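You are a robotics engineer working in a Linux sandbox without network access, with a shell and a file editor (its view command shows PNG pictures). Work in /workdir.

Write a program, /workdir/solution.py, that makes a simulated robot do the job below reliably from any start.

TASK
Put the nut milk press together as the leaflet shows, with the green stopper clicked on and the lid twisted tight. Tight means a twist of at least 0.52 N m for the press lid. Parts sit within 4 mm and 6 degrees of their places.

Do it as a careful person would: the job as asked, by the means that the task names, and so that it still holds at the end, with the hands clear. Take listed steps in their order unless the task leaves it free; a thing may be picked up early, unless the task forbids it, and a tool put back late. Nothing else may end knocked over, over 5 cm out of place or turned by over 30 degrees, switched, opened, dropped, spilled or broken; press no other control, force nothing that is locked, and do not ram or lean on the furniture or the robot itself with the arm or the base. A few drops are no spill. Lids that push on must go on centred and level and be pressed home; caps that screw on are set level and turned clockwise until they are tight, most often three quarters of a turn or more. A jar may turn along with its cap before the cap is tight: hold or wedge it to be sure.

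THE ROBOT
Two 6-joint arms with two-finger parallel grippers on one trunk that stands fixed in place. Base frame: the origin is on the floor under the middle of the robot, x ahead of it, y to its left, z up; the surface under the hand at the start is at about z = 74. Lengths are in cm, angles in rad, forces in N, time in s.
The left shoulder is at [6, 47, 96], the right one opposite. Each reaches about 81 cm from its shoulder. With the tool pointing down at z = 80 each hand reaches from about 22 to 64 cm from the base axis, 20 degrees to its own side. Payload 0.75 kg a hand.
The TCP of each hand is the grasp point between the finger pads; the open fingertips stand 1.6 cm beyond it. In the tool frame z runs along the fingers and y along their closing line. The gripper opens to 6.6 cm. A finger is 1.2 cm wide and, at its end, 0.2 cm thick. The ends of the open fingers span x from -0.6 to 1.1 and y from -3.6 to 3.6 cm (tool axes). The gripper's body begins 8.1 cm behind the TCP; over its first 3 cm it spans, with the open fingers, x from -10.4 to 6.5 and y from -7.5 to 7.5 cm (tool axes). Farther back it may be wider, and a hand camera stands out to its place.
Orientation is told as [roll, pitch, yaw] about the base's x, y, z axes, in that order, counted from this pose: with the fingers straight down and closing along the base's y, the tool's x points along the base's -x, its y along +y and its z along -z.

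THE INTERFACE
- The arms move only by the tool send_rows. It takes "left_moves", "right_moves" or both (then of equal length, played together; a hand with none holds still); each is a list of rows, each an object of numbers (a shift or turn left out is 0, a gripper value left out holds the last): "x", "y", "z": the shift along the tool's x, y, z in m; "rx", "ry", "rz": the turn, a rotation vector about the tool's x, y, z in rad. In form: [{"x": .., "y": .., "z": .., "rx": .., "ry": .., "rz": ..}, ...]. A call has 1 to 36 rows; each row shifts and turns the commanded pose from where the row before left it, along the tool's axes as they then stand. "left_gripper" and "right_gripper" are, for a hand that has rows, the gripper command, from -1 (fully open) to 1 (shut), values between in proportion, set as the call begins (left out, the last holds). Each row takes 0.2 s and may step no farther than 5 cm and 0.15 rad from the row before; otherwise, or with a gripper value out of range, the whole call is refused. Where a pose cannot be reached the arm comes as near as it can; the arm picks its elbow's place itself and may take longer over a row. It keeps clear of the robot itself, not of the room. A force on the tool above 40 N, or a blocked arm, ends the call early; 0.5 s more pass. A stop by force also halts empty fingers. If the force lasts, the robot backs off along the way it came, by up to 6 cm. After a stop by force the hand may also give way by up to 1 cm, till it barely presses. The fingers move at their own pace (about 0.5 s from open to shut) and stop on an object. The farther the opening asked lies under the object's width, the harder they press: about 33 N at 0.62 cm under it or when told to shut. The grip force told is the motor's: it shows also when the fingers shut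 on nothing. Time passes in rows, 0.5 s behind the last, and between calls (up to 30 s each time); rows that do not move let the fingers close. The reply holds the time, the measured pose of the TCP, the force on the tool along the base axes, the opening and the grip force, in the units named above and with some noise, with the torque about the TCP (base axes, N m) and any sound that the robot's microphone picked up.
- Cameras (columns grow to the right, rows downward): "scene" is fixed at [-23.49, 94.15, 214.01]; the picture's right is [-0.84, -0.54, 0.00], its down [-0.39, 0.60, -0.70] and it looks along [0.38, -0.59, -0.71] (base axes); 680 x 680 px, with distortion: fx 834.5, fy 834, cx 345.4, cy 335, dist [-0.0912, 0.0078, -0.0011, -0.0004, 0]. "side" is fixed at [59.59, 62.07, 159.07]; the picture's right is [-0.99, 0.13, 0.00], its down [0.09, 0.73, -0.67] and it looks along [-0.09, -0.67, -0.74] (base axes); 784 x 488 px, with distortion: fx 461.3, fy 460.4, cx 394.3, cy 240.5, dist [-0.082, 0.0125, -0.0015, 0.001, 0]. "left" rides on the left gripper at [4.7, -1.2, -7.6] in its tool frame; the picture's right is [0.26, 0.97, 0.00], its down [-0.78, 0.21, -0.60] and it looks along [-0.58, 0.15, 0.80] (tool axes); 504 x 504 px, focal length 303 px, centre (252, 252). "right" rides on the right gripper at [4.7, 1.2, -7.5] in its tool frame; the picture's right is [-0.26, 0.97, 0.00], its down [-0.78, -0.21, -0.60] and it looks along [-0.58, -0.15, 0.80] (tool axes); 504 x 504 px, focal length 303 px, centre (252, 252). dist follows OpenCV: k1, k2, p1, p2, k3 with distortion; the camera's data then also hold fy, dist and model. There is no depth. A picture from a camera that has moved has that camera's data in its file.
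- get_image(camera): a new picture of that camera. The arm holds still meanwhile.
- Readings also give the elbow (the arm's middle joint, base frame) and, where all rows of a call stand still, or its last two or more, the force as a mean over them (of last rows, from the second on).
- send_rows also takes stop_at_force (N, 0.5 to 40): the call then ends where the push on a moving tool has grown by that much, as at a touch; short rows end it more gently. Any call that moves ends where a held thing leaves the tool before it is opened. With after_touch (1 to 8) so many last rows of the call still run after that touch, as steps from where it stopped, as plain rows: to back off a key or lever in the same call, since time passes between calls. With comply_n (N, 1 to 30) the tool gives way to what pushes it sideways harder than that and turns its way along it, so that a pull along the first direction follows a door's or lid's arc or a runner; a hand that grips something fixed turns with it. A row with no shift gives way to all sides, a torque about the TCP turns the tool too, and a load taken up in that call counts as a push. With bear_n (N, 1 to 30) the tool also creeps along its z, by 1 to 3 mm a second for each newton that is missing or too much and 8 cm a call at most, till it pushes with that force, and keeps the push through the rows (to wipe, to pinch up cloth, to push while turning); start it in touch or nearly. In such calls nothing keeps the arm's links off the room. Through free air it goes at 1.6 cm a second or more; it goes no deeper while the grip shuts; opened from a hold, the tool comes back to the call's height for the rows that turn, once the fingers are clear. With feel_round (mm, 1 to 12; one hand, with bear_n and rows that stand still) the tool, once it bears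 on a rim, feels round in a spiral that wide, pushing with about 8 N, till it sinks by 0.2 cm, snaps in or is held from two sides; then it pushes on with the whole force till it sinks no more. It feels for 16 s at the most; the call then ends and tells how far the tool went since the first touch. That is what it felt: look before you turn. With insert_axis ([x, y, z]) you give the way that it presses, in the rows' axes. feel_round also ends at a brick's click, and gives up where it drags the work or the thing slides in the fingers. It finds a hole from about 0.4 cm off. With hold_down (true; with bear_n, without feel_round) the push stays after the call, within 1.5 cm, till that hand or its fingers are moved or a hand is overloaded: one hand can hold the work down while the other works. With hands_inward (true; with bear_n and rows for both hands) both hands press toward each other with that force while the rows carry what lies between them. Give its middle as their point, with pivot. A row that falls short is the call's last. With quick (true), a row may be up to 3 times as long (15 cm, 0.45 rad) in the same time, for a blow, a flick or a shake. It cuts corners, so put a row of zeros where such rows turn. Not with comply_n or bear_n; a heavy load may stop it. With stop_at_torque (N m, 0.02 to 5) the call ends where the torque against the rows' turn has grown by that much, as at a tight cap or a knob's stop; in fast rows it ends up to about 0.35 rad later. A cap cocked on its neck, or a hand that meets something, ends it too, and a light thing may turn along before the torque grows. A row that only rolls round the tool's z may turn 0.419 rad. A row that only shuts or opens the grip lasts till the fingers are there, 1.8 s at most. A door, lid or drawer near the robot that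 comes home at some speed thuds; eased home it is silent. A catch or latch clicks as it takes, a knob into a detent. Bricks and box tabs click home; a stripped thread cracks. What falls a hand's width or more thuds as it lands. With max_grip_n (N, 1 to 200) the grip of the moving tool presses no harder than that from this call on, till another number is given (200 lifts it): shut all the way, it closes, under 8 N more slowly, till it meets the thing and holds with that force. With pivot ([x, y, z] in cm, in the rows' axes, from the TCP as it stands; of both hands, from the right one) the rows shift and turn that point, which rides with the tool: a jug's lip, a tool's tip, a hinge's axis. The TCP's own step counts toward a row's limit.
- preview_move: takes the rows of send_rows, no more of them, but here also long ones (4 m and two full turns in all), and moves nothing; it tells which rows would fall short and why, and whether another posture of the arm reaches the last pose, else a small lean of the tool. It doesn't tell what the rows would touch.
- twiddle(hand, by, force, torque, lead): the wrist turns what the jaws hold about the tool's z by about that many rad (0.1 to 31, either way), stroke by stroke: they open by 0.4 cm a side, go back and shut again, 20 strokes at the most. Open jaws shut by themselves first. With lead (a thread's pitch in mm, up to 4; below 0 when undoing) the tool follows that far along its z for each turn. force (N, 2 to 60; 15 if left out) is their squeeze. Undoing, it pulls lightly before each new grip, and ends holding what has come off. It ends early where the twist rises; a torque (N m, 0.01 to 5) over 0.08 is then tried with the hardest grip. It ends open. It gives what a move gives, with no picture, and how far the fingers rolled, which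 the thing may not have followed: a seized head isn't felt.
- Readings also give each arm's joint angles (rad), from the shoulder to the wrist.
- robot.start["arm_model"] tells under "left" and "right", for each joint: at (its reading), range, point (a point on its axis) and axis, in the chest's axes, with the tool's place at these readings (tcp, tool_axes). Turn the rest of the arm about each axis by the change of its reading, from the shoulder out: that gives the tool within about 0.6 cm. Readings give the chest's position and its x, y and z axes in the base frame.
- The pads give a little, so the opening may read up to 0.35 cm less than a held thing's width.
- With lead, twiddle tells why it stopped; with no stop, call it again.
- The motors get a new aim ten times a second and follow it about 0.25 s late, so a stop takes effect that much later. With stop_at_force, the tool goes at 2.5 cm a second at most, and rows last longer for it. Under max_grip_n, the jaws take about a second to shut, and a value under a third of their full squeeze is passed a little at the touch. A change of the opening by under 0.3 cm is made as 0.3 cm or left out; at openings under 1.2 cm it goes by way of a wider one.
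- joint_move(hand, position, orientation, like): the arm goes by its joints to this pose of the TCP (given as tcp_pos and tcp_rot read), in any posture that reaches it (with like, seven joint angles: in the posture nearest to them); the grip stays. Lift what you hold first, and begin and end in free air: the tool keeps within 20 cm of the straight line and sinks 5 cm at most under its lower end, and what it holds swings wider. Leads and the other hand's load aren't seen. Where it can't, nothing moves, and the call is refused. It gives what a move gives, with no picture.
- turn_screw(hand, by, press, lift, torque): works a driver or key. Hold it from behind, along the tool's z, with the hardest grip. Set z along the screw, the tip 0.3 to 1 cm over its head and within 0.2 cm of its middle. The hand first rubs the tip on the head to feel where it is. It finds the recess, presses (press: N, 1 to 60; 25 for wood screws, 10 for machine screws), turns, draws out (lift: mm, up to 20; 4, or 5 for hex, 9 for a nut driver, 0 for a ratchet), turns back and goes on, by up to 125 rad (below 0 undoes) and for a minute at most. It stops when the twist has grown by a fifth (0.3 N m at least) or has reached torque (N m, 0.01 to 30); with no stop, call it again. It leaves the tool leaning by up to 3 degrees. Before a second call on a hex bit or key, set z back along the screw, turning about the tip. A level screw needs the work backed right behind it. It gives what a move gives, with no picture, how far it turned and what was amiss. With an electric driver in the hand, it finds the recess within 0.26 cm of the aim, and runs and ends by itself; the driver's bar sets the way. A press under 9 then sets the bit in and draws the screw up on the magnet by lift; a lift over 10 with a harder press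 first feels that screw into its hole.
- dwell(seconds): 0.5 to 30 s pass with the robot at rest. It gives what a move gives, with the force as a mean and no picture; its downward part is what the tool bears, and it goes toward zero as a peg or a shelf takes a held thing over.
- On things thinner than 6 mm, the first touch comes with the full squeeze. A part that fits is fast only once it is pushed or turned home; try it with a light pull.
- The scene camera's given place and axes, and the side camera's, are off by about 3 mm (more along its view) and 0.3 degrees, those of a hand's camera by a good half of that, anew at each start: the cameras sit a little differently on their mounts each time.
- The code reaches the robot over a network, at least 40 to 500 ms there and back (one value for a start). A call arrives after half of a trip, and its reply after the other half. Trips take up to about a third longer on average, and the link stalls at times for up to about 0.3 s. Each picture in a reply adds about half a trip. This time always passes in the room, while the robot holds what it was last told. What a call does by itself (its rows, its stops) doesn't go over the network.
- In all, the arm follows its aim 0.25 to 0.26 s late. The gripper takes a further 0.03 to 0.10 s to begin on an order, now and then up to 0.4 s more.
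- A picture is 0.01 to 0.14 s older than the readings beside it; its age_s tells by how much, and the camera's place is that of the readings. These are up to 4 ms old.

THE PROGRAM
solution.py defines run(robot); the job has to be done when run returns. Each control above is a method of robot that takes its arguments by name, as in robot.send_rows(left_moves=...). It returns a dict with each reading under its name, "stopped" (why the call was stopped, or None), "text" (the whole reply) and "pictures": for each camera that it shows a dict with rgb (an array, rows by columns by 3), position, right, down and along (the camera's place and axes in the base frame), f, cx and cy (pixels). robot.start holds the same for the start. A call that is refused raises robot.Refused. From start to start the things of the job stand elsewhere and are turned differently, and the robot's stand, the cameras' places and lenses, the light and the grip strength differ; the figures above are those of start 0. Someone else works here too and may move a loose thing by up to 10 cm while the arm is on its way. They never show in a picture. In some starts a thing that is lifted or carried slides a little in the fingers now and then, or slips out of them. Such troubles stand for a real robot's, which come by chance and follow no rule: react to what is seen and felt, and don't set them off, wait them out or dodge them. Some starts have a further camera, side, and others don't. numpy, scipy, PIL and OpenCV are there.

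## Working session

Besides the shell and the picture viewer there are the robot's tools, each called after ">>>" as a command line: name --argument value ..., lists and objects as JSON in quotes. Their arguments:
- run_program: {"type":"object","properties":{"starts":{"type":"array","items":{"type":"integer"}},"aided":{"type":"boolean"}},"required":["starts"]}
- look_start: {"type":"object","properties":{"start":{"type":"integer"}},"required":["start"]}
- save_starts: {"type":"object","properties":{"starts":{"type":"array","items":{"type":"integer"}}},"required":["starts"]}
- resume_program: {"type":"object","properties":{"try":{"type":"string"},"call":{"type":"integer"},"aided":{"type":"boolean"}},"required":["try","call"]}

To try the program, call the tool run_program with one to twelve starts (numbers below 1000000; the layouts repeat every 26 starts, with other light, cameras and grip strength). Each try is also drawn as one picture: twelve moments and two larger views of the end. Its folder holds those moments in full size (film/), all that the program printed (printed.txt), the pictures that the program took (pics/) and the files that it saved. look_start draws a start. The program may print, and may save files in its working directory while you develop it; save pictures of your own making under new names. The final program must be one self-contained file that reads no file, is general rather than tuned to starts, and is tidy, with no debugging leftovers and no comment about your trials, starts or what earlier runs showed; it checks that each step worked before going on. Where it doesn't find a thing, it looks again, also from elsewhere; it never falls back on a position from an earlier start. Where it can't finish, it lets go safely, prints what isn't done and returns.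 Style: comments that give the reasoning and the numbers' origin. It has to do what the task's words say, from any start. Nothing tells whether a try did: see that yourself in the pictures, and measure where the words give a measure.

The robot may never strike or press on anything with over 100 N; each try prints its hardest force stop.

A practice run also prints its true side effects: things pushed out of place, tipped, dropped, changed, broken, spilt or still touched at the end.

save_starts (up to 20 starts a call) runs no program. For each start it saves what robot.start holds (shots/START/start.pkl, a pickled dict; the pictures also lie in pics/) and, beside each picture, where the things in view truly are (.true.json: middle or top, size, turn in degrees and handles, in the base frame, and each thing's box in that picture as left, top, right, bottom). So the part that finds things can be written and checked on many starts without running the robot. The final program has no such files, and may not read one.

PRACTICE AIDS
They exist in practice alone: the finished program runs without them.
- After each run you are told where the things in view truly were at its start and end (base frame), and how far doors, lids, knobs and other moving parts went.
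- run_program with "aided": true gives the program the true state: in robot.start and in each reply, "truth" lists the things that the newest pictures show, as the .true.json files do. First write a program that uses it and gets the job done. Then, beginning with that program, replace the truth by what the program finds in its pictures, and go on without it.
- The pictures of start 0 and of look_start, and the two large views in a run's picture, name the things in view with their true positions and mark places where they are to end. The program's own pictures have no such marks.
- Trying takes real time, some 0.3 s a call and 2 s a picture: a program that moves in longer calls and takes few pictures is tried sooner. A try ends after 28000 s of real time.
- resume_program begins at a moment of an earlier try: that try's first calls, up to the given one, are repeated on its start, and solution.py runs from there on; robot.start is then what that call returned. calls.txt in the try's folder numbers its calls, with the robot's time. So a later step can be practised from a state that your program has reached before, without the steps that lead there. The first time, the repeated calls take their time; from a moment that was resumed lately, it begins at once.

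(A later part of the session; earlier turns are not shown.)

```bash
cd /workdir; cat src/50_* src/55_* src/58_*
```

```text
# ---------------------------------------------------------------------------
# Finding things whose place is not known
# ---------------------------------------------------------------------------

TABLE_AREA = np.array([[22.0, -75.0], [80.0, 75.0]])     # as far as the hands reach
MAP_CELL = 0.5


def grid(low, high, step):
    return np.stack(np.meshgrid(*(np.arange(a, b + 1e-6, step) for a, b in zip(low, high)),
                                indexing="ij"), axis=-1)


def floor_height(world, spots):
    """Height of what a thing stands on at these spots: a tray's floor or the table."""
    spots = np.asarray(spots, float)
    height = np.full(spots.shape[:-1], TABLE_Z)
    for name in world.anchors.keys() & FIXTURES[1:]:
        frame = world.frame(name)
        inside = np.all(abs((spots - frame[:2, 3]) @ frame[:2, :2]) < TRAY[0].bounds()[1, :2], axis=-1)
        height = np.where(inside, frame[2, 3] + TRAY_FLOOR, height)
    return height


def standing(spots, heights, yaws):
    """Upright poses for every combination of spot and yaw."""
    frames = np.tile(np.eye(4), (len(spots), len(yaws), 1, 1))
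    frames[..., :3, :3] = [rot_z(yaw) for yaw in yaws]
    frames[..., :3, 3] = np.c_[spots, np.broadcast_to(heights, len(spots))][:, None]
    return frames.reshape(-1, 4, 4)


def tones_from_above(world, view, height):
    """The picture's tones laid onto a level plane, less their median; 0 where unseen."""
    spots = grid(*TABLE_AREA, MAP_CELL)
    points = apply(inverse(world.camera(view)), np.dstack([spots, np.full(spots.shape[:2], height)]))
    seen, laid = view.shows(points), view.sample(view.tones, view.pixels(points))
    return spots, (laid - (np.median(laid[seen], axis=0) if seen.any() else 0)) * seen[..., None]


def rough_scores(world, views, name, frames, blur_cm, shapes=None):
    """How well the thing's edges match at each of many poses that lie close together."""
    body = shapes or SHAPES[name], frames[len(frames) // 2]
    bodies = [other for key, other in world.bodies().items() if key != name] + [body]
    matched, total = np.zeros(len(frames)), np.zeros(len(frames))
    for view in views:
        camera = world.camera(view)
        outline = Outline(view, camera, body, bodies, 3.0 if name == "stopper" else 6.0)
        if len(outline) >= 5:
            blur = np.clip(blur_cm * view.focal[0] / norm(outline.to_camera[:3, 3]), 1.0, 5.0)
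            scores = outline.rough_scores(inverse(camera) @ frames, blur, 48)
            matched, total = matched + scores[0], total + scores[1]
    return matched / (total + 8)


def try_guess(world, views, name, frame, spread):
    """Fit a thing from a guessed pose: the support that it gets, and the belief after it."""
    trial = world.fork()
    trial.put(name, frame, spread)
    trial.fit(views, [name])
    return trial.supports(views, [name]).get(name, 0.0), trial


def guess_base(world, view):
    """The motor is the only large red thing; its plate then gives the turn."""
    spots, laid = tones_from_above(world, view, TABLE_Z + 7)
    redness = cv2.blur(laid[..., 1] / 2 - laid[..., 2] / 1.2, (17, 17))
    spot = spots[np.unravel_index(redness.argmax(), redness.shape)]
    # The plate looks the same from behind; its lettered front faces the robot.
    frames = standing(grid(spot - 4, spot + 4, 0.5).reshape(-1, 2), TABLE_Z, np.arange(-150, -29, 4) * DEG)
    return frames[rough_scores(world, [view], "base", frames, 0.4).argmax()]


def guess_tray(world, view, name):
    """The blue rectangle on that side of the base."""
    spots, laid = tones_from_above(world, view, TABLE_Z + TRAY_FLOOR)
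    blueness = np.clip(-laid[..., 1], 0, 0.25)
    side = (spots[..., 1] > world.frame("base")[1, 3]) == name.startswith("left")
    best = -np.inf, None
    for yaw in np.arange(-180, 0, 2) * DEG:
        beyond = (abs(grid((-22, -22), (22, 22), MAP_CELL) @ rot_z(yaw)[:2, :2])
                  - TRAY[0].bounds()[1, :2]).max(axis=-1)
        stencil = np.select([beyond < 0, beyond < 2], [1.0, -1.0], 0.0)
        score = cv2.filter2D(blueness, -1, stencil, borderType=cv2.BORDER_CONSTANT) * side
        if score.max() > best[0]:
            best = score.max(), (spots[np.unravel_index(score.argmax(), score.shape)], yaw)
    spot, yaw = best[1]
    frames = standing(grid(spot - 3, spot + 3, 0.3).reshape(-1, 2), TABLE_Z, yaw + np.arange(-8, 9) * DEG)
    return frames[rough_scores(world, [view], name, frames, 0.3).argmax()]


def align_view(world, view):
    """Work out where a camera truly is from the known things that it shows."""
    trial = world.fork()
    names = list(world.anchors)
    trial.fit([view], names, trial.scan([view], names))
    good = [name for name, share in trial.supports([view], names).items() if share > SEEN]
    if good:
        world.fit([view], good, trial.mean, reaches=(4.0, 2.5))
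        world.mask(view)


def find_fixtures(world, views):
    """Find the base and the trays, and with them the errors of all cameras."""
    for view in views:
        if world.anchors:
            align_view(world, view)
        for name in FIXTURES:
            if name not in world.anchors and (name == "base" or "base" in world.anchors):
                guess = guess_base(world, view) if name == "base" else guess_tray(world, view, name)
                share, trial = try_guess(world, [view], name, guess, sigmas(3.0, 0.03, 0.05, 5.0))
                if share > SEEN:
                    world.adopt(trial)


def radius_of(name):
    return max(shape.profile[:, 0].max() for shape in SHAPES[name] if isinstance(shape, Lathe))


def candidates(world, views, name, low, high, count=3):
    """The likeliest upright poses of a part within a rectangle of the table."""
    round_shapes = [shape for shape in SHAPES[name] if isinstance(shape, Lathe) and not shape.centre.any()]
    step, frames, scores = (0.3 if name == "stopper" else 0.5), [], []
    # The outline changes with the place, so it is worked out anew every 12 cm or so.
    cells = np.ceil((high - low) / 12)
    for corner in itertools.product(*map(range, cells.astype(int))):
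        start = low + (high - low) * corner / cells
        spots = grid(start, start + (high - low) / cells, step).reshape(-1, 2)
        spots = spots[np.argsort(norm(spots - spots.mean(axis=0), axis=1))]
        spots = np.roll(spots, len(spots) // 2, axis=0)
        frames.append(standing(spots, floor_height(world, spots), [0.0]))
        scores.append(rough_scores(world, views, name, frames[-1], 0.6 * step, round_shapes))
    frames, scores = np.vstack(frames), np.concatenate(scores)
    for other in world.anchors.keys() - {name, *FIXTURES[1:]}:
        if world.anchors[other][0] is None:
            apart = norm(frames[:, :2, 3] - world.frame(other)[:2, 3], axis=1)
            scores[apart < radius_of(name) + radius_of(other) - 2.0] = 0
    for _ in range(count):
        frame = frames[scores.argmax()]
        scores[norm(frames[:, :2, 3] - frame[:2, 3], axis=1) < 1.5] = 0
        # A round part shows no turn; it is taken to lie square on the nearer tray.
        tray = min(FIXTURES[1:], key=lambda key: norm(world.frame(key)[:3, 3] - frame[:3, 3]))
        turns = {"bowl": np.arange(-180, 181, 4), "cage": np.arange(-90, 91, 3)}.get(name, np.zeros(1))
        nearby = standing(grid(frame[:2, 3] - 0.6, frame[:2, 3] + 0.6, 0.2).reshape(-1, 2), frame[2, 3],
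                          yaw_of(world.frame(tray)) + turns * DEG)
        yield nearby[rough_scores(world, views, name, nearby, 0.2).argmax()]


def find_part(world, views, name, areas):
    """The best fit of a part that stands in one of these areas: (support, belief)."""
    spread = sigmas(0.5, 0.03, 0.1, 5.0 if name in ("bowl", "cage") else 0.1)
    return max((try_guess(world, views, name, frame, spread)
                for low, high in areas for frame in candidates(world, views, name, low, high)),
               key=lambda result: result[0])
# ---------------------------------------------------------------------------
# The leaflet: which part goes where, in order, and how each is held
# ---------------------------------------------------------------------------

# parent, seat  the part's origin when it is home, in the axes of what carries it
# clear, mouth  heights over the seat at which it is free of everything, and at
#               which the close fit begins
# drop          height over the seat at which the fingers run out of room
# rim, height   where the fingertips meet the part (rim 0: across its middle)
# width         what is between them there
# keyed         whether its turn about the upright matters
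Part = collections.namedtuple("Part", "parent seat clear mouth drop rim height width keyed")
PARTS = {
    "pulp cup": Part("base", (-10.4, 0, 1.42), 0.4, 0.4, 0.0, 0.0, 6.0, 5.6, False),
    "milk cup": Part("base", (10.4, 0, 1.42), 0.4, 0.4, 0.0, 0.0, 6.0, 5.6, False),
    "bowl": Part("base", (0, 0, 10.03), 3.2, 3.2, 0.0, 5.365, 5.7, 0.25, True),
    "stopper": Part("bowl", (8.9, 0, 1.7), 0.9, 0.9, 0.0, 0.0, 1.45, 1.7, False),
    "cage": Part("bowl", (0, 0, 0.48), 6.5, 6.5, 1.6, 4.865, 5.7, 0.37, True),
    "strainer": Part("bowl", (0, 0, 0.48), 6.5, 2.7, 1.1, 4.6, 6.25, 0.93, False),
    "auger": Part("base", (0, 0, 10.83), 6.2, 2.4, 0.0, 0.0, 6.8, 1.6, False),
    "lid": Part("bowl", (0, 0, 5.97), 2.4, 1.05, 0.0, 0.0, 5.0, 5.9, False),
    "pusher": Part("lid", (0, 0, 3.0), 3.8, 3.8, 0.0, 0.0, 5.5, 2.0, False),
}
PAD = np.array([0.35, 0.0, 1.1])     # middle of a fingertip's last centimetre, in the tool's axes
WIDE_OPEN = 6.6
HOVER = 2.0                          # room under a carried part, for the arm's sag


class Trouble(Exception):
    """A step did not work out; the message says how."""


def upright(frame):
    return pose(frame[:3, 3], rot_z(yaw_of(frame)))


def seat_of(world, name):
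    part = PARTS[name]
    return upright(world.frame(part.parent) @ pose(part.seat))


def top_of(name):
    return max(shape.bounds()[1, 2] for shape in SHAPES[name])


def gape_for(name):
    """An opening that leaves 8 mm on either side of the part, if the gripper has that much."""
    return min(WIDE_OPEN, PARTS[name].width + 1.6)


def grasp_pose(name, frame, heading, lean, side):
    """The tool's pose on a part that has this pose; side picks one of the two rim spots."""
    part, axes = PARTS[name], leaning(heading - yaw_of(frame), lean)
    return frame @ pose(side * part.rim * axes[:, 1] + part.height * UP - axes @ PAD, axes)
# ---------------------------------------------------------------------------
# Planning: room round the gripper, ways, grasps and viewpoints
# ---------------------------------------------------------------------------

LEANS = np.arange(10, 61, 5) * DEG
SWINGS = np.arange(-60, 61, 15) * DEG     # headings, counted from the arm's own bearing


@functools.lru_cache(maxsize=256)
def skin(shape):
    """Points all over a shape, dense enough to test it against parts of this size."""
    if isinstance(shape, Hull):
        pairs = np.array(list(itertools.combinations(shape.corners[:8], 2)))
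        return np.unique(np.vstack([shape.corners, pairs.mean(axis=1)]).round(2), axis=0)
    corners = np.vstack([shape.profile, shape.start + shape.step / 2])
    return np.unique([rot_z(angle) @ [radius, 0, height] + shape.centre for radius, height in corners
                      for angle in np.arange(12) * math.pi / 6], axis=0)


class Room:
    """What one hand has to keep clear of, with all that it carries."""

    def __init__(self, world, hand, opening, ignore=()):
        self.points = np.vstack([skin(shape) for shape in fingers(round(opening, 1)) + GRIPPER_BODY])
        load = world.held_by(hand)
        if load and load not in ignore:
            in_hand = inverse(world.tool(hand)) @ world.frame(load)
            self.points = np.vstack([self.points] + [apply(in_hand, skin(shape)) for shape in SHAPES[load]])
        self.things = [(SHAPES[name], inverse(world.frame(name)), 0.0)
                       for name in world.anchors if name != load and name not in ignore]
        other = OTHER[hand]
        if other not in ignore:     # its shape is known only roughly, hence the margin
            self.things.append((fingers(world.openings[other]) + GRIPPER_BODY, inverse(world.tool(other)), 1.5))
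            self.things.append(([ARM_LINK], inverse(world.arms[other].links(world.joints[other])[1]), 1.5))

    def clearance(self, tool):
        points = apply(tool, self.points)
        least = min(5.0, points[:, 2].min() - TABLE_Z)
        for shapes, to_thing, margin in self.things:
            local = apply(to_thing, points)
            low, high = local.min(axis=0), local.max(axis=0)
            for shape in shapes:
                middle, radius = enclosing_ball(shape)
                if norm(np.clip(middle, low, high) - middle) < radius + least + margin:
                    least = min(least, shape.distance(local).min() - margin)
        return least


def strain(world, hand, tool):
    """How awkward a pose is for the arm: 0 if easy, infinite if out of its range.

    A nearly straight elbow or wrist is close to a singularity, where small
    corrections of the tool take large turns of the joints.
    """
    arm = world.arms[hand]
    if arm.stretch(tool) > arm.upper + arm.fore:
        return np.inf
    joints = world.joints_for(hand, tool)
    slack = arm.upper + arm.fore - arm.stretch(arm.forward(joints))
    spare = np.minimum(joints - arm.limits[:, 0], arm.limits[:, 1] - joints).min()
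    if slack < 1.5 or spare < 4 * DEG or joints[4] < 12 * DEG or abs(joints[3]) > 110 * DEG:
        return np.inf
    return 0.15 * max(0, 5 - slack) ** 2 + max(0, 2 - joints[4] / (14 * DEG)) + max(0, 1 - spare / (10 * DEG))


def grasp_cost(world, hand, room, tool, lift):
    """The cost of working at this pose and straight above it."""
    cost = strain(world, hand, tool) + strain(world, hand, shifted(tool, lift * UP))
    if cost == np.inf:
        return cost
    gap = min(room.clearance(tool), room.clearance(shifted(tool, 0.6 * lift * UP)))
    return cost / 2 + 4 * max(0, 1.2 - gap) ** 2 if gap > 0.1 else np.inf


def grasp_costs(world, hand, name, frame, lift, alone=True):
    """{(lean, side): {heading: cost}} of all ways for this hand to hold a part at this pose."""
    # Parts that nest are no obstacles to each other's fingertips: drop sees to those.
    nest = [other for other in world.anchors if other in PARTS
            and norm(world.frame(other)[:2, 3] - frame[:2, 3]) < 2]
    room = Room(world, hand, gape_for(name), [name, *nest, OTHER[hand] if alone else None])
    bearing = round(world.arms[hand].bearing(frame[:3, 3]) / (15 * DEG)) * 15 * DEG
    result = collections.defaultdict(dict)
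    for lean, side, swing in itertools.product(LEANS, (1, -1) if PARTS[name].rim else (1,), SWINGS):
        cost = grasp_cost(world, hand, room, grasp_pose(name, frame, bearing + swing, lean, side), lift)
        if cost < np.inf:
            # The more the hand leans, the less its camera sees of what lies below.
            result[lean, side][bearing + swing] = cost + (lean / (42 * DEG)) ** 4 + lean + 0.5 * swing ** 2
    return result


Carry = collections.namedtuple("Carry", "cost hand heading lean side goal")


def plan_carry(world, hand, name, start, goal, lift, keyed):
    """The easiest grasp with which one hand takes a part from start to goal."""
    takes = grasp_costs(world, hand, name, start, 4.0)
    gives = grasp_costs(world, hand, name, goal, lift) if takes else {}
    best = Carry(np.inf, hand, 0.0, 0.0, 1, goal)
    for key in takes.keys() & gives.keys():
        for (taken, first), (given, second) in itertools.product(takes[key].items(), gives[key].items()):
            turn = wrap(yaw_of(start) + given - taken - yaw_of(goal))
            if first + second < best.cost and not (keyed and abs(turn) > 7.6 * DEG):
                best = Carry(first + second, hand, taken, *key, goal if keyed else goal @ pose(rotation=rot_z(turn)))
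    return best


def relay_spot(world, name):
    """A free place on the table that both hands reach with ease."""
    base = world.frame("base")
    wanted = np.array([base[0, 3] - 18, base[1, 3] / 3])
    spots = grid(wanted - [4, 14], wanted + [4, 14], 2.0).reshape(-1, 2)
    points = np.vstack([skin(shape) for shape in SHAPES[name]])

    def merit(frame):
        gap = min(shape.distance(apply(inverse(world.frame(other)) @ frame, points)).min()
                  for other in world.anchors if other != name for shape in SHAPES[other])
        return 10 * min(gap, 3.0) - norm(frame[:2, 3] - wanted)

    return max(standing(spots, TABLE_Z, [yaw_of(base)]), key=merit)


def plan_delivery(world, name, hands):
    """The next carry toward a part's seat, and whether it is the last.

    The press stands at the edge of both arms' reach. If the hand that can take
    the part cannot also seat it with ease, it sets it down for the other one.
    """
    part, start, seat = PARTS[name], world.frame(name), seat_of(world, name)
    spot, lift = relay_spot(world, name), part.clear + HOVER
    options = []
    for hand in hands:
        direct = plan_carry(world, hand, name, start, seat, lift, part.keyed)
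        options.append((direct.cost, direct, True))
    if min(option[0] for option in options) > 4:
        onward = min(plan_carry(world, hand, name, spot, seat, lift, part.keyed).cost for hand in hands)
        for hand in HANDS:
            first = plan_carry(world, hand, name, start, spot, 3.0, part.keyed)
            options.append((first.cost + onward + 2, first, False))
    cost, carry, last = min(options, key=lambda option: option[0])
    if cost == np.inf:
        raise Trouble(f"no hand can get at the {name}")
    return carry, last


def viewpoint(world, hand, target, distance):
    """A pose from which this hand's camera shows a point just beyond its fingertips."""
    room, mount = Room(world, hand, WIDE_OPEN), world.mounts[hand]
    best = np.inf, None
    for extra, lean, swing in itertools.product((0, 4, 8, 14, 22), LEANS[:7:2], SWINGS[2:-2]):
        axes = leaning(world.arms[hand].bearing(target) + swing, lean)
        tool = pose(target - axes @ apply(mount, (distance + extra) * unit(np.array([0, -0.25, 1]))), axes)
        cost = extra / 6 + abs(swing) + 2 * abs(lean - 30 * DEG)
        if cost < best[0]:
            cost += strain(world, hand, tool) + 2 * (5 - room.clearance(tool))
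            best = min(best, (cost, tool), key=lambda option: option[0])
    if best[1] is None:
        raise Trouble(f"the {hand} hand has nowhere to look from")
    return best[1]


def eased(count):
    """Shares of a way that start and end gently."""
    share = np.arange(1, count + 1) / count
    return share - 0.6 * np.sin(2 * math.pi * share) / (2 * math.pi)


def straight(arm, start, end, pace):
    """Joint readings along the tool's straight way, about pace cm to a row."""
    origin = arm.forward(start)
    change = difference(arm.forward(end), origin)
    count = math.ceil(max(norm(change[:3]), 25 * norm(change[3:]), 0.01) / pace)
    return [arm.joints(nudged(origin, share * change)) for share in eased(count)]


def route(world, hand, start, end, ignore=()):
    """The lowest way up, across and down that keeps 2.5 cm from everything.

    Across, the joints turn evenly, which keeps the arm within its reach and off
    its singularities. Near the ends the way may be as tight as they are.
    """
    arm = world.arms[hand]
    room = Room(world, hand, world.openings[hand], ignore)
    ends = [arm.forward(joints) for joints in (start, end)]
    true_ends = [world.tool(hand, joints=joints) for joints in (start, end)]
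    tight = [room.clearance(tool) - 0.4 for tool in true_ends]
    best = -np.inf, None
    for level in min(tool[2, 3] for tool in ends) + np.arange(0, 34, 3):
        over = [arm.joints(shifted(tool, max(0, level - tool[2, 3]) * UP)) for tool in ends]
        count = math.ceil(max(norm(ends[0][:3, 3] - ends[1][:3, 3]) / 3, abs(over[1] - over[0]).max() / 0.1, 2))
        path = ((straight(arm, start, over[0], 2.0) if level > ends[0][2, 3] else [])
                + [over[0] + share * (over[1] - over[0]) for share in eased(count)]
                + (straight(arm, over[1], end, 1.5) if level > ends[1][2, 3] else []))
        spare = np.inf
        for joints in path:
            tool = world.tool(hand, joints=joints)
            needed = min(2.5, *(gap + 0.3 * norm(tool[:2, 3] - at[:2, 3]) for gap, at in zip(tight, true_ends)))
            spare = min(spare, room.clearance(tool) - needed)
            if spare < best[0]:
                break
        if spare >= 0:
            return path
        best = max(best, (spare + 0.05, path), key=lambda option: option[0]) if spare > best[0] else best
    if best[0] < -1.5:
        raise Trouble(f"the {hand} arm has no free way")
    return best[1]
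```

```bash
cd /workdir; cat src/60_* src/70_* src/80_*
```

```text
# ---------------------------------------------------------------------------
# Moving soft, sticky joints to where they are wanted
# ---------------------------------------------------------------------------

# Measured on this arm: the joints' stiffness in N m/rad, and the turn within
# which a joint that reverses has taken up its friction again.
STIFFNESS = np.array([45.0, 400.0, 150.0, 35.0, 40.0, 9.0])
TAKE_UP = np.array([0.04, 0.2, 0.5, 0.3, 0.3, 0.3]) * DEG
TREMOR = sigmas(0.04, 0.06, 0.15, 0.15)     # by which equal moves differ; not worth correcting


def lag(arm, joints, rising):
    """Reading minus command of each joint; rising is 1 after a turn up, 0 after one down.

    Measured in free air. The shoulder's sag and friction grow with the hand's lever.
    """
    points, _, tool = arm.chain(joints)
    lever = norm(((points[3] + tool[:3, 3]) / 2 - arm.shoulder)[:2])
    up = np.array([-0.14, 0.0161 * lever - 0.49, 0.0, -0.1, -0.2, -0.1])
    down = np.array([0.14, 0.0519 * lever - 0.5, 1.0, 0.1, 0.3, 0.1])
    return DEG * (down + rising * (up - down))


class Drive:
    """Sends rows. They count from the last command, so that is kept track of here."""

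    def __init__(self, robot, world):
        self.robot, self.world, self.reply = robot, world, robot.start
        self.command = {hand: read_pose(robot.start, hand) for hand in HANDS}
        self.aim = dict(world.joints)     # the readings that the command should bring about
        self.rising = {hand: np.full(6, 0.5) for hand in HANDS}
        self.clicks = 0

    def send(self, hand, commands, **options):
        """Step through these commanded poses; False if the robot ended the call early."""
        rows = []
        for command in commands:
            origin = self.command[hand]
            change = difference(command, origin)
            count = math.ceil(max(norm(change[:3]) / 4.9, norm(change[3:]) / 0.147, 0.5))
            for share in np.arange(1, count + 1) / count:
                step = inverse(self.command[hand]) @ nudged(origin, share * change)
                rows.append(dict(zip(("x", "y", "z", "rx", "ry", "rz"),
                                     np.r_[step[:3, 3] / 100, rotvec(step)].tolist())))
                self.command[hand] = nudged(origin, share * change)
        for batch in np.array_split(rows, math.ceil(len(rows) / 36)):
            self.reply = self.robot.send_rows(**{hand + "_moves": list(batch)}, **options)
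            self.world.note(self.reply)
            self.clicks += "click" in self.reply["text"]
            if self.reply["stopped"] or "out of reach" in self.reply["text"]:
                # The robot then drops the rest of the command and holds where it is.
                arm, joints = self.world.arms[hand], self.world.joints[hand]
                self.aim[hand], self.rising[hand] = joints, np.full(6, 0.5)
                self.command[hand] = arm.forward(joints - lag(arm, joints, 0.5))
                return False
        return True

    def follow(self, hand, path, wrench=np.zeros(6), **options):
        """Bring the readings along a path, with the tool exerting a wrench (N, N m)."""
        arm, commands = self.world.arms[hand], []
        for joints in path:
            turn = joints - self.aim[hand]
            self.aim[hand], self.rising[hand] = joints, np.clip(self.rising[hand] + turn / TAKE_UP, 0, 1)
            wind_up = (wrench * [0.01, 0.01, 0.01, 1, 1, 1]) @ arm.jacobian(joints) / STIFFNESS
            commands.append(arm.forward(joints - lag(arm, joints, self.rising[hand]) + wind_up))
        return self.send(hand, commands, **options)

    def line(self, hand, tool, pace=1.0, **options):
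        arm, end = self.world.arms[hand], self.world.joints_for(hand, tool)
        return self.follow(hand, straight(arm, self.aim[hand], end, pace), **options)

    def learn(self, hand):
        """After a move in free air, book what it missed by, so that the next makes up for it."""
        arm, joints = self.world.arms[hand], self.world.joints[hand]
        miss = difference(arm.forward(joints), arm.forward(self.aim[hand]))
        self.command[hand] = nudged(self.command[hand], miss - np.clip(miss / 2, -TREMOR, TREMOR))
        # Only the waist's friction matters sideways, so only it is reversed for a correction.
        self.aim[hand] = np.r_[joints[0], self.aim[hand][1:]]

    def cruise(self, hand, path):
        if not self.follow(hand, path):
            raise Trouble(f"the {hand} arm was held up on its way")
        self.learn(hand)

    def glide(self, hand, tool, pace=1.0):
        """Go straight through free air."""
        self.cruise(hand, straight(self.world.arms[hand], self.aim[hand], self.world.joints_for(hand, tool), pace))

    def travel(self, hand, tool):
        """Go anywhere, over whatever is in the way."""
        self.cruise(hand, route(self.world, hand, self.aim[hand], self.world.joints_for(hand, tool)))

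    def settle(self, hand, tool, point=PAD, within=0.07):
        """Come down to a pose till a point in the tool's axes is plumb over its place.

        Small steps drown in the joints' friction, but a whole descent repeats
        well; so each correction starts again from a centimetre higher.
        """
        arm = self.world.arms[hand]
        for _ in range(4):
            start, end = self.aim[hand], self.world.joints_for(hand, tool)
            path = [start]
            if arm.forward(start)[2, 3] < arm.forward(end)[2, 3] + 0.7:
                path += straight(arm, start, arm.joints(shifted(arm.forward(end), UP)), 0.6)
            self.cruise(hand, path[1:] + straight(arm, path[-1], end, 0.45))
            miss = apply(self.world.tool(hand), point) - apply(tool, point)
            if norm(miss[:2]) < within and abs(miss[2]) < 0.3:
                break

    def grip(self, hand, opening):
        """Set the opening (0 shuts with full force) and tell what it came to."""
        value = float(np.clip(1 - 2 * opening / WIDE_OPEN, -1, 1))
        self.send(hand, [self.command[hand]], **{hand + "_gripper": value})
        return self.world.openings[hand]

    def push(self, hand, newtons):
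        """Bear straight down from where the hand is aimed, raising the force by 2 N to a row."""
        origin, arm, joints = self.command[hand], self.world.arms[hand], self.aim[hand]
        torques = -0.01 * newtons * arm.jacobian(joints)[2]
        self.rising[hand] = np.clip(self.rising[hand] + torques / STIFFNESS / TAKE_UP, 0, 1)
        change = difference(arm.forward(joints - lag(arm, joints, self.rising[hand]) + torques / STIFFNESS), origin)
        return self.send(hand, [nudged(origin, share * change) for share in eased(1 + int(norm(change[:3]) / 0.4))])
# ---------------------------------------------------------------------------
# Looking: keeping the belief true to what the cameras show
# ---------------------------------------------------------------------------


class Eyes:
    def __init__(self, robot, world):
        self.robot, self.world = robot, world

    def look(self, *cameras):
        views = [View(name, self.robot.get_image(camera=name)["pictures"][name]) for name in cameras]
        for view in views:
            if view.name in HANDS:     # the joints creep on a little after a move
                self.world.note_pose(view.name, view.told @ inverse(self.world.mounts[view.name]))
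        for view in views:
            self.world.mask(view)
        return views

    def refine(self, views, name, spread):
        """Measure a thing that may have shifted by about spread; tells how well it was seen.

        All else in view is fitted along with it, which tells where the cameras are.
        """
        world = self.world
        others = [other for other in world.anchors if other != name
                  and norm(world.frame(other)[:2, 3] - world.frame(name)[:2, 3]) < 24]
        trial = world.fork()
        trial.loosen(name, spread)
        prior = trial.fork()
        trial.fit(views, others, reaches=(7.0, 3.0))
        trial.fit(views, [name], trial.scan(views, [name]), reaches=(5.0, 3.0))
        shares = trial.supports(views, [name, *others])
        good = [key for key, share in shares.items() if share > 0.7 * SEEN]
        if name in good:
            world.adopt(prior)
            world.fit(views, good, trial.mean, reaches=(2.5,))
        else:
            world.fit(views, good)
        return shares.get(name, 0.0)

    def search(self, views, name, areas):
        """Look for a part anywhere in these areas; tells whether it was found."""
        share, trial = find_part(self.world, views, name, areas)
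        if share > SEEN:
            self.world.adopt(trial)
        return share > SEEN
# ---------------------------------------------------------------------------
# The job
# ---------------------------------------------------------------------------

# Bold shapes first: a place that one of them takes is not offered to the faint ones.
SEARCH_ORDER = ("strainer", "cage", "pulp cup", "stopper", "pusher", "auger", "milk cup", "bowl", "lid")


def around(spot, reach):
    return np.maximum(spot[:2] - reach, TABLE_AREA[0]), np.minimum(spot[:2] + reach, TABLE_AREA[1])


class Job:
    def __init__(self, robot):
        self.world = World(robot.start)
        self.drive, self.eyes = Drive(robot, self.world), Eyes(robot, self.world)
        self.done = []

    # -- looking round ------------------------------------------------------

    def rest(self, hand):
        """Draw back to the hand's own side, where it hides nothing from the cameras."""
        shoulder = self.world.arms[hand].shoulder
        heading = -math.copysign(25 * DEG, shoulder[1])
        self.drive.travel(hand, pose(shoulder + rot_z(heading) @ [25, 0, 4], leaning(heading, 20 * DEG)))

    def watch(self, hand, target, distance):
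        tool = viewpoint(self.world, hand, target, distance)
        if norm(difference(tool, self.world.tool(hand)) * [1, 1, 1, 20, 20, 20]) > 2.5:
            self.drive.travel(hand, tool)
        if self.world.openings[hand] < WIDE_OPEN - 0.3:
            self.drive.grip(hand, WIDE_OPEN)

    def go(self, hand, tool):
        """Travel with the right of way: the other hand draws back if it is near the path."""
        world = self.world
        path = route(world, hand, self.drive.aim[hand], world.joints_for(hand, tool), [OTHER[hand]])
        other_arm = Room(world, hand, world.openings[hand], world.anchors.keys() - {world.held_by(hand)})
        if min(other_arm.clearance(world.tool(hand, joints=joints)) for joints in path) < 2:
            self.rest(OTHER[hand])
        self.drive.cruise(hand, path)

    def survey(self):
        world = self.world
        for hand in sorted(HANDS, key=lambda key: -abs(world.tool(key)[1, 3])):
            self.rest(hand)
        fixed, own = self.eyes.look(*world.fixed_cameras), self.eyes.look(*HANDS)
        world.fit(own, [], reaches=(22.0, 12.0, 6.0, 3.0))     # the fingers show how the cameras sit
        for _ in range(2):
            find_fixtures(world, fixed + own)
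        if world.anchors.keys() != set(FIXTURES):
            raise Trouble("the base and its trays are not in sight")
        for hand in HANDS:
            self.watch(hand, world.frame(hand + " tray")[:3, 3], 36)
        own = self.eyes.look(*HANDS)
        for view in own:
            align_view(world, view)
        trays = [around(world.frame(name)[:3, 3], 15) for name in FIXTURES[1:]]
        for name in SEARCH_ORDER:
            self.eyes.search(fixed + own, name, trays)

    def find(self, name, hand):
        """Make sure of a loose part's place; tells whether it is still about where it was."""
        world, before = self.world, self.world.frame(name)
        views = self.eyes.look(hand)
        if self.eyes.refine(views, name, sigmas(0.25, 0.03, 0.1, 2.0 * PARTS[name].keyed)) < SEEN:
            views += self.eyes.look(*world.fixed_cameras)
            if not self.eyes.search(views, name, [around(before[:3, 3], 12)]):
                raise Trouble(f"the {name} is not where it was")
        return norm(difference(world.frame(name), before) * [1, 1, 1, 8, 8, 8 * PARTS[name].keyed]) < 1.5

    # -- taking and giving --------------------------------------------------

    def stand_off(self, tool):
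        """A pose from which the hand's camera shows all of what the fingers have at this one."""
        return shifted(tool, 6 * UP - 7 * np.cross(tool[:3, 1], UP))

    def close_on(self, name, hand, tool):
        """Come down over a part and shut the fingers on it."""
        part = PARTS[name]
        self.drive.settle(hand, shifted(tool, (top_of(name) - part.height + 1.2) * UP), within=0.12)
        self.drive.settle(hand, tool, within=0.2)
        if abs(self.drive.grip(hand, 0) - part.width + 0.1) > 0.45:
            raise Trouble(f"the fingers missed the {name}")

    def take(self, name, carry):
        """Pick a part up; False if it turns out to have been moved."""
        world, hand, part = self.world, carry.hand, PARTS[name]

        def grasp():
            return grasp_pose(name, world.frame(name), carry.heading, carry.lean, carry.side)

        self.go(hand, self.stand_off(grasp()))
        if not self.find(name, hand):
            return False
        self.drive.grip(hand, gape_for(name))
        self.go(hand, shifted(grasp(), (top_of(name) - part.height + 2.5) * UP))
        if not self.find(name, hand):
            return False
        self.close_on(name, hand, grasp())
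        world.hand_over(name, hand)
        self.drive.glide(hand, shifted(world.tool(hand), 3 * UP))
        self.check_hold(name, [hand], sigmas(0.15, 0.15, 2.5, 1.5))
        return True

    def check_hold(self, name, cameras, spread):
        if self.eyes.refine(self.eyes.look(*cameras), name, spread) < 0.7 * SEEN:
            raise Trouble(f"the {name} is not in the hand as it should be")

    def tool_for(self, name, hand, frame):
        """The tool's pose that puts the part in the hand at this pose."""
        return frame @ inverse(self.world.frame(name)) @ self.world.tool(hand)

    def hover(self, name, hand, frame, height, within=0.07):
        foot = (inverse(self.world.tool(hand)) @ self.world.frame(name))[:3, 3]
        self.drive.settle(hand, self.tool_for(name, hand, shifted(frame, height * UP)), foot, within)

    def release(self, name, hand):
        part = PARTS[name]
        self.world.hand_over(name, None)
        self.drive.grip(hand, max(1.3, min(WIDE_OPEN, part.width + 1.0)))
        self.drive.glide(hand, shifted(self.world.tool(hand), (top_of(name) - part.height + 2.5) * UP))

    def let_go(self, name, hand):
        tool = self.world.tool(hand)
        self.release(name, hand)
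        self.go(hand, self.stand_off(tool))
        self.drive.grip(hand, WIDE_OPEN)

    def set_down(self, name, hand, spot):
        self.go(hand, self.tool_for(name, hand, shifted(spot, 2.5 * UP)))
        self.check_hold(name, [hand], sigmas(0.2, 0.2, 2.0, 1.0))
        self.hover(name, hand, spot, 0.8, 0.3)
        self.drive.line(hand, self.tool_for(name, hand, shifted(spot, -0.1 * UP)), 0.3)
        self.let_go(name, hand)
        self.world.put(name, spot, sigmas(0.3, 0.03, 0.1, 2.0 * PARTS[name].keyed))

    def line_up(self, name, carry):
        """Bring a part over its seat, watched from two sides; gives the seat in the part's turn."""
        world, hand, part = self.world, carry.hand, PARTS[name]

        def seat():
            found = seat_of(world, name)
            return found if part.keyed else pose(found[:3, 3], carry.goal[:3, :3])

        self.go(hand, self.tool_for(name, hand, shifted(seat(), (part.clear + HOVER) * UP)))
        self.watch(OTHER[hand], seat()[:3, 3] + (part.clear + 1) * UP, 22)
        self.check_hold(name, HANDS, sigmas(0.2, 0.2, 2.0, 1.0))
        self.hover(name, hand, seat(), part.clear + 1.0, 0.3)
        self.check_hold(name, HANDS, sigmas(0.05, 0.05, 0.5, 0.3))
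        return seat()

    def insert(self, name, hand, seat):
        part = PARTS[name]
        self.hover(name, hand, seat, part.mouth + 0.55, 0.08)
        for beyond in (0.1, 0.45):
            self.drive.line(hand, self.tool_for(name, hand, shifted(seat, (part.drop - beyond) * UP)), 0.35)
            short = self.world.frame(name)[2, 3] - seat[2, 3] - part.drop
            print("   lower", self.world.frame(name)[:3, 3] - seat[:3, 3], self.drive.reply[hand + "_force"])
            if short < 0.2:
                break
        return short

    def check_seat(self, name, seat):
        world = self.world
        world.put(name, seat, sigmas(0.05, 0.05, 0.3, 0.1))
        share = self.eyes.refine(self.eyes.look(*HANDS), name, sigmas(0.15, 0.3, 2.0, 2.0 * PARTS[name].keyed))
        miss = difference(world.frame(name), seat)
        print(name, "seat", round(share, 2), miss[:3], miss[3:] / DEG)

    # -- the steps that take more than setting a part in --------------------

    def hold_bowl(self, hand):
        """Pin the bowl down opposite the milk spout, where a push on the stopper would lift it."""
        world, bowl = self.world, self.world.frame("bowl")
        options = []
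        for (lean, side), costs in grasp_costs(world, hand, "bowl", bowl, 3.5, alone=False).items():
            for heading, cost in costs.items():
                tool = grasp_pose("bowl", bowl, heading, lean, side)
                options.append((cost + apply(inverse(bowl) @ tool, PAD)[0], tool))
        if not options:
            raise Trouble("the bowl cannot be held")
        tool = min(options, key=lambda option: option[0])[1]
        self.drive.grip(hand, gape_for("bowl"))
        self.drive.travel(hand, shifted(tool, 3.8 * UP))
        self.close_on("bowl", hand, tool)
        self.drive.push(hand, 8)

    def click_stopper(self, hand, seat):
        self.hold_bowl(OTHER[hand])
        views = self.eyes.look(*HANDS)
        self.eyes.refine(views, "bowl", sigmas(0.08, 0.03, 0.3, 1.5))
        seat = pose(seat_of(self.world, "stopper")[:3, 3], seat[:3, :3])
        clicks = self.drive.clicks
        print("short", self.insert("stopper", hand, seat))
        for newtons in (4, 8, 12, 16, 20, 25, 30):
            self.drive.push(hand, newtons)
            print(newtons, self.drive.reply[hand + "_force"], self.world.frame("stopper")[:3, 3] - seat[:3, 3])
            if self.drive.clicks > clicks:
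                break
        self.drive.push(hand, 0)
        self.release("stopper", hand)
        self.drive.push(OTHER[hand], 0)
        self.release("bowl", OTHER[hand])
        for each in HANDS:
            self.watch(each, seat[:3, 3], 18)
        self.world.loosen("bowl", sigmas(0.08, 0.03, 0.3, 1.5))

    def twist_lid(self, hand):
        world, drive = self.world, self.drive
        lid = upright(world.frame("lid"))
        costs = grasp_costs(world, hand, "lid", lid, 3.0)
        (lean, side), headings = min(costs.items(), key=lambda item: np.mean(list(item[1].values())) - 0.4 * len(item[1]))
        first, last = max(headings), min(headings)
        print("twist", lean / DEG, first / DEG, last / DEG)
        self.go(hand, shifted(grasp_pose("lid", lid, first, lean, side), 4.3 * UP))
        for stroke in range(8):
            self.close_on("lid", hand, grasp_pose("lid", lid, first, lean, side))
            tight = False
            for heading in np.arange(first - 15 * DEG, last - 0.01, -15 * DEG):
                path = [world.joints_for(hand, grasp_pose("lid", lid, heading + back * DEG, lean, side))
                        for back in (12, 9, 6, 3, 0)]
                drive.follow(hand, path, np.array([0, 0, -4.0, 0, 0, 0]))
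                print(stroke, round(heading / DEG), drive.reply[hand + "_torque"], drive.reply[hand + "_force"])
                tight = drive.reply[hand + "_torque"][2] > 0.8
                if tight:
                    break
            drive.follow(hand, [world.joints[hand]] * 2)
            if tight:
                break
            drive.grip(hand, WIDE_OPEN)
            drive.glide(hand, shifted(world.tool(hand), 3.5 * UP))
            drive.follow(hand, [world.joints_for(hand, shifted(grasp_pose("lid", lid, heading, lean, side), 3.5 * UP))
                                for heading in np.linspace(last, first, 16)])
        self.let_go("lid", hand)

    def fit(self, name):
        while True:
            carry, last = plan_delivery(self.world, name, ("right",) if name == "stopper" else HANDS)
            if not self.take(name, carry):
                continue
            if last:
                break
            self.set_down(name, carry.hand, carry.goal)
        seat = self.line_up(name, carry)
        if name == "stopper":
            self.click_stopper(carry.hand, seat)
        else:
            print("short", self.insert(name, carry.hand, seat))
            self.let_go(name, carry.hand)
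        self.check_seat(name, seat)
        if name == "lid":
            self.twist_lid(min(HANDS, key=lambda key: norm(self.world.arms[key].shoulder - seat[:3, 3])))
            self.check_seat(name, seat)

    def run(self):
        if not self.world.anchors:
            self.survey()
        for name in PARTS:
            if name not in self.done:
                self.fit(name)
                self.done.append(name)
        for hand in HANDS:
            self.rest(hand)


def run(robot):
    Job(robot).run()
```

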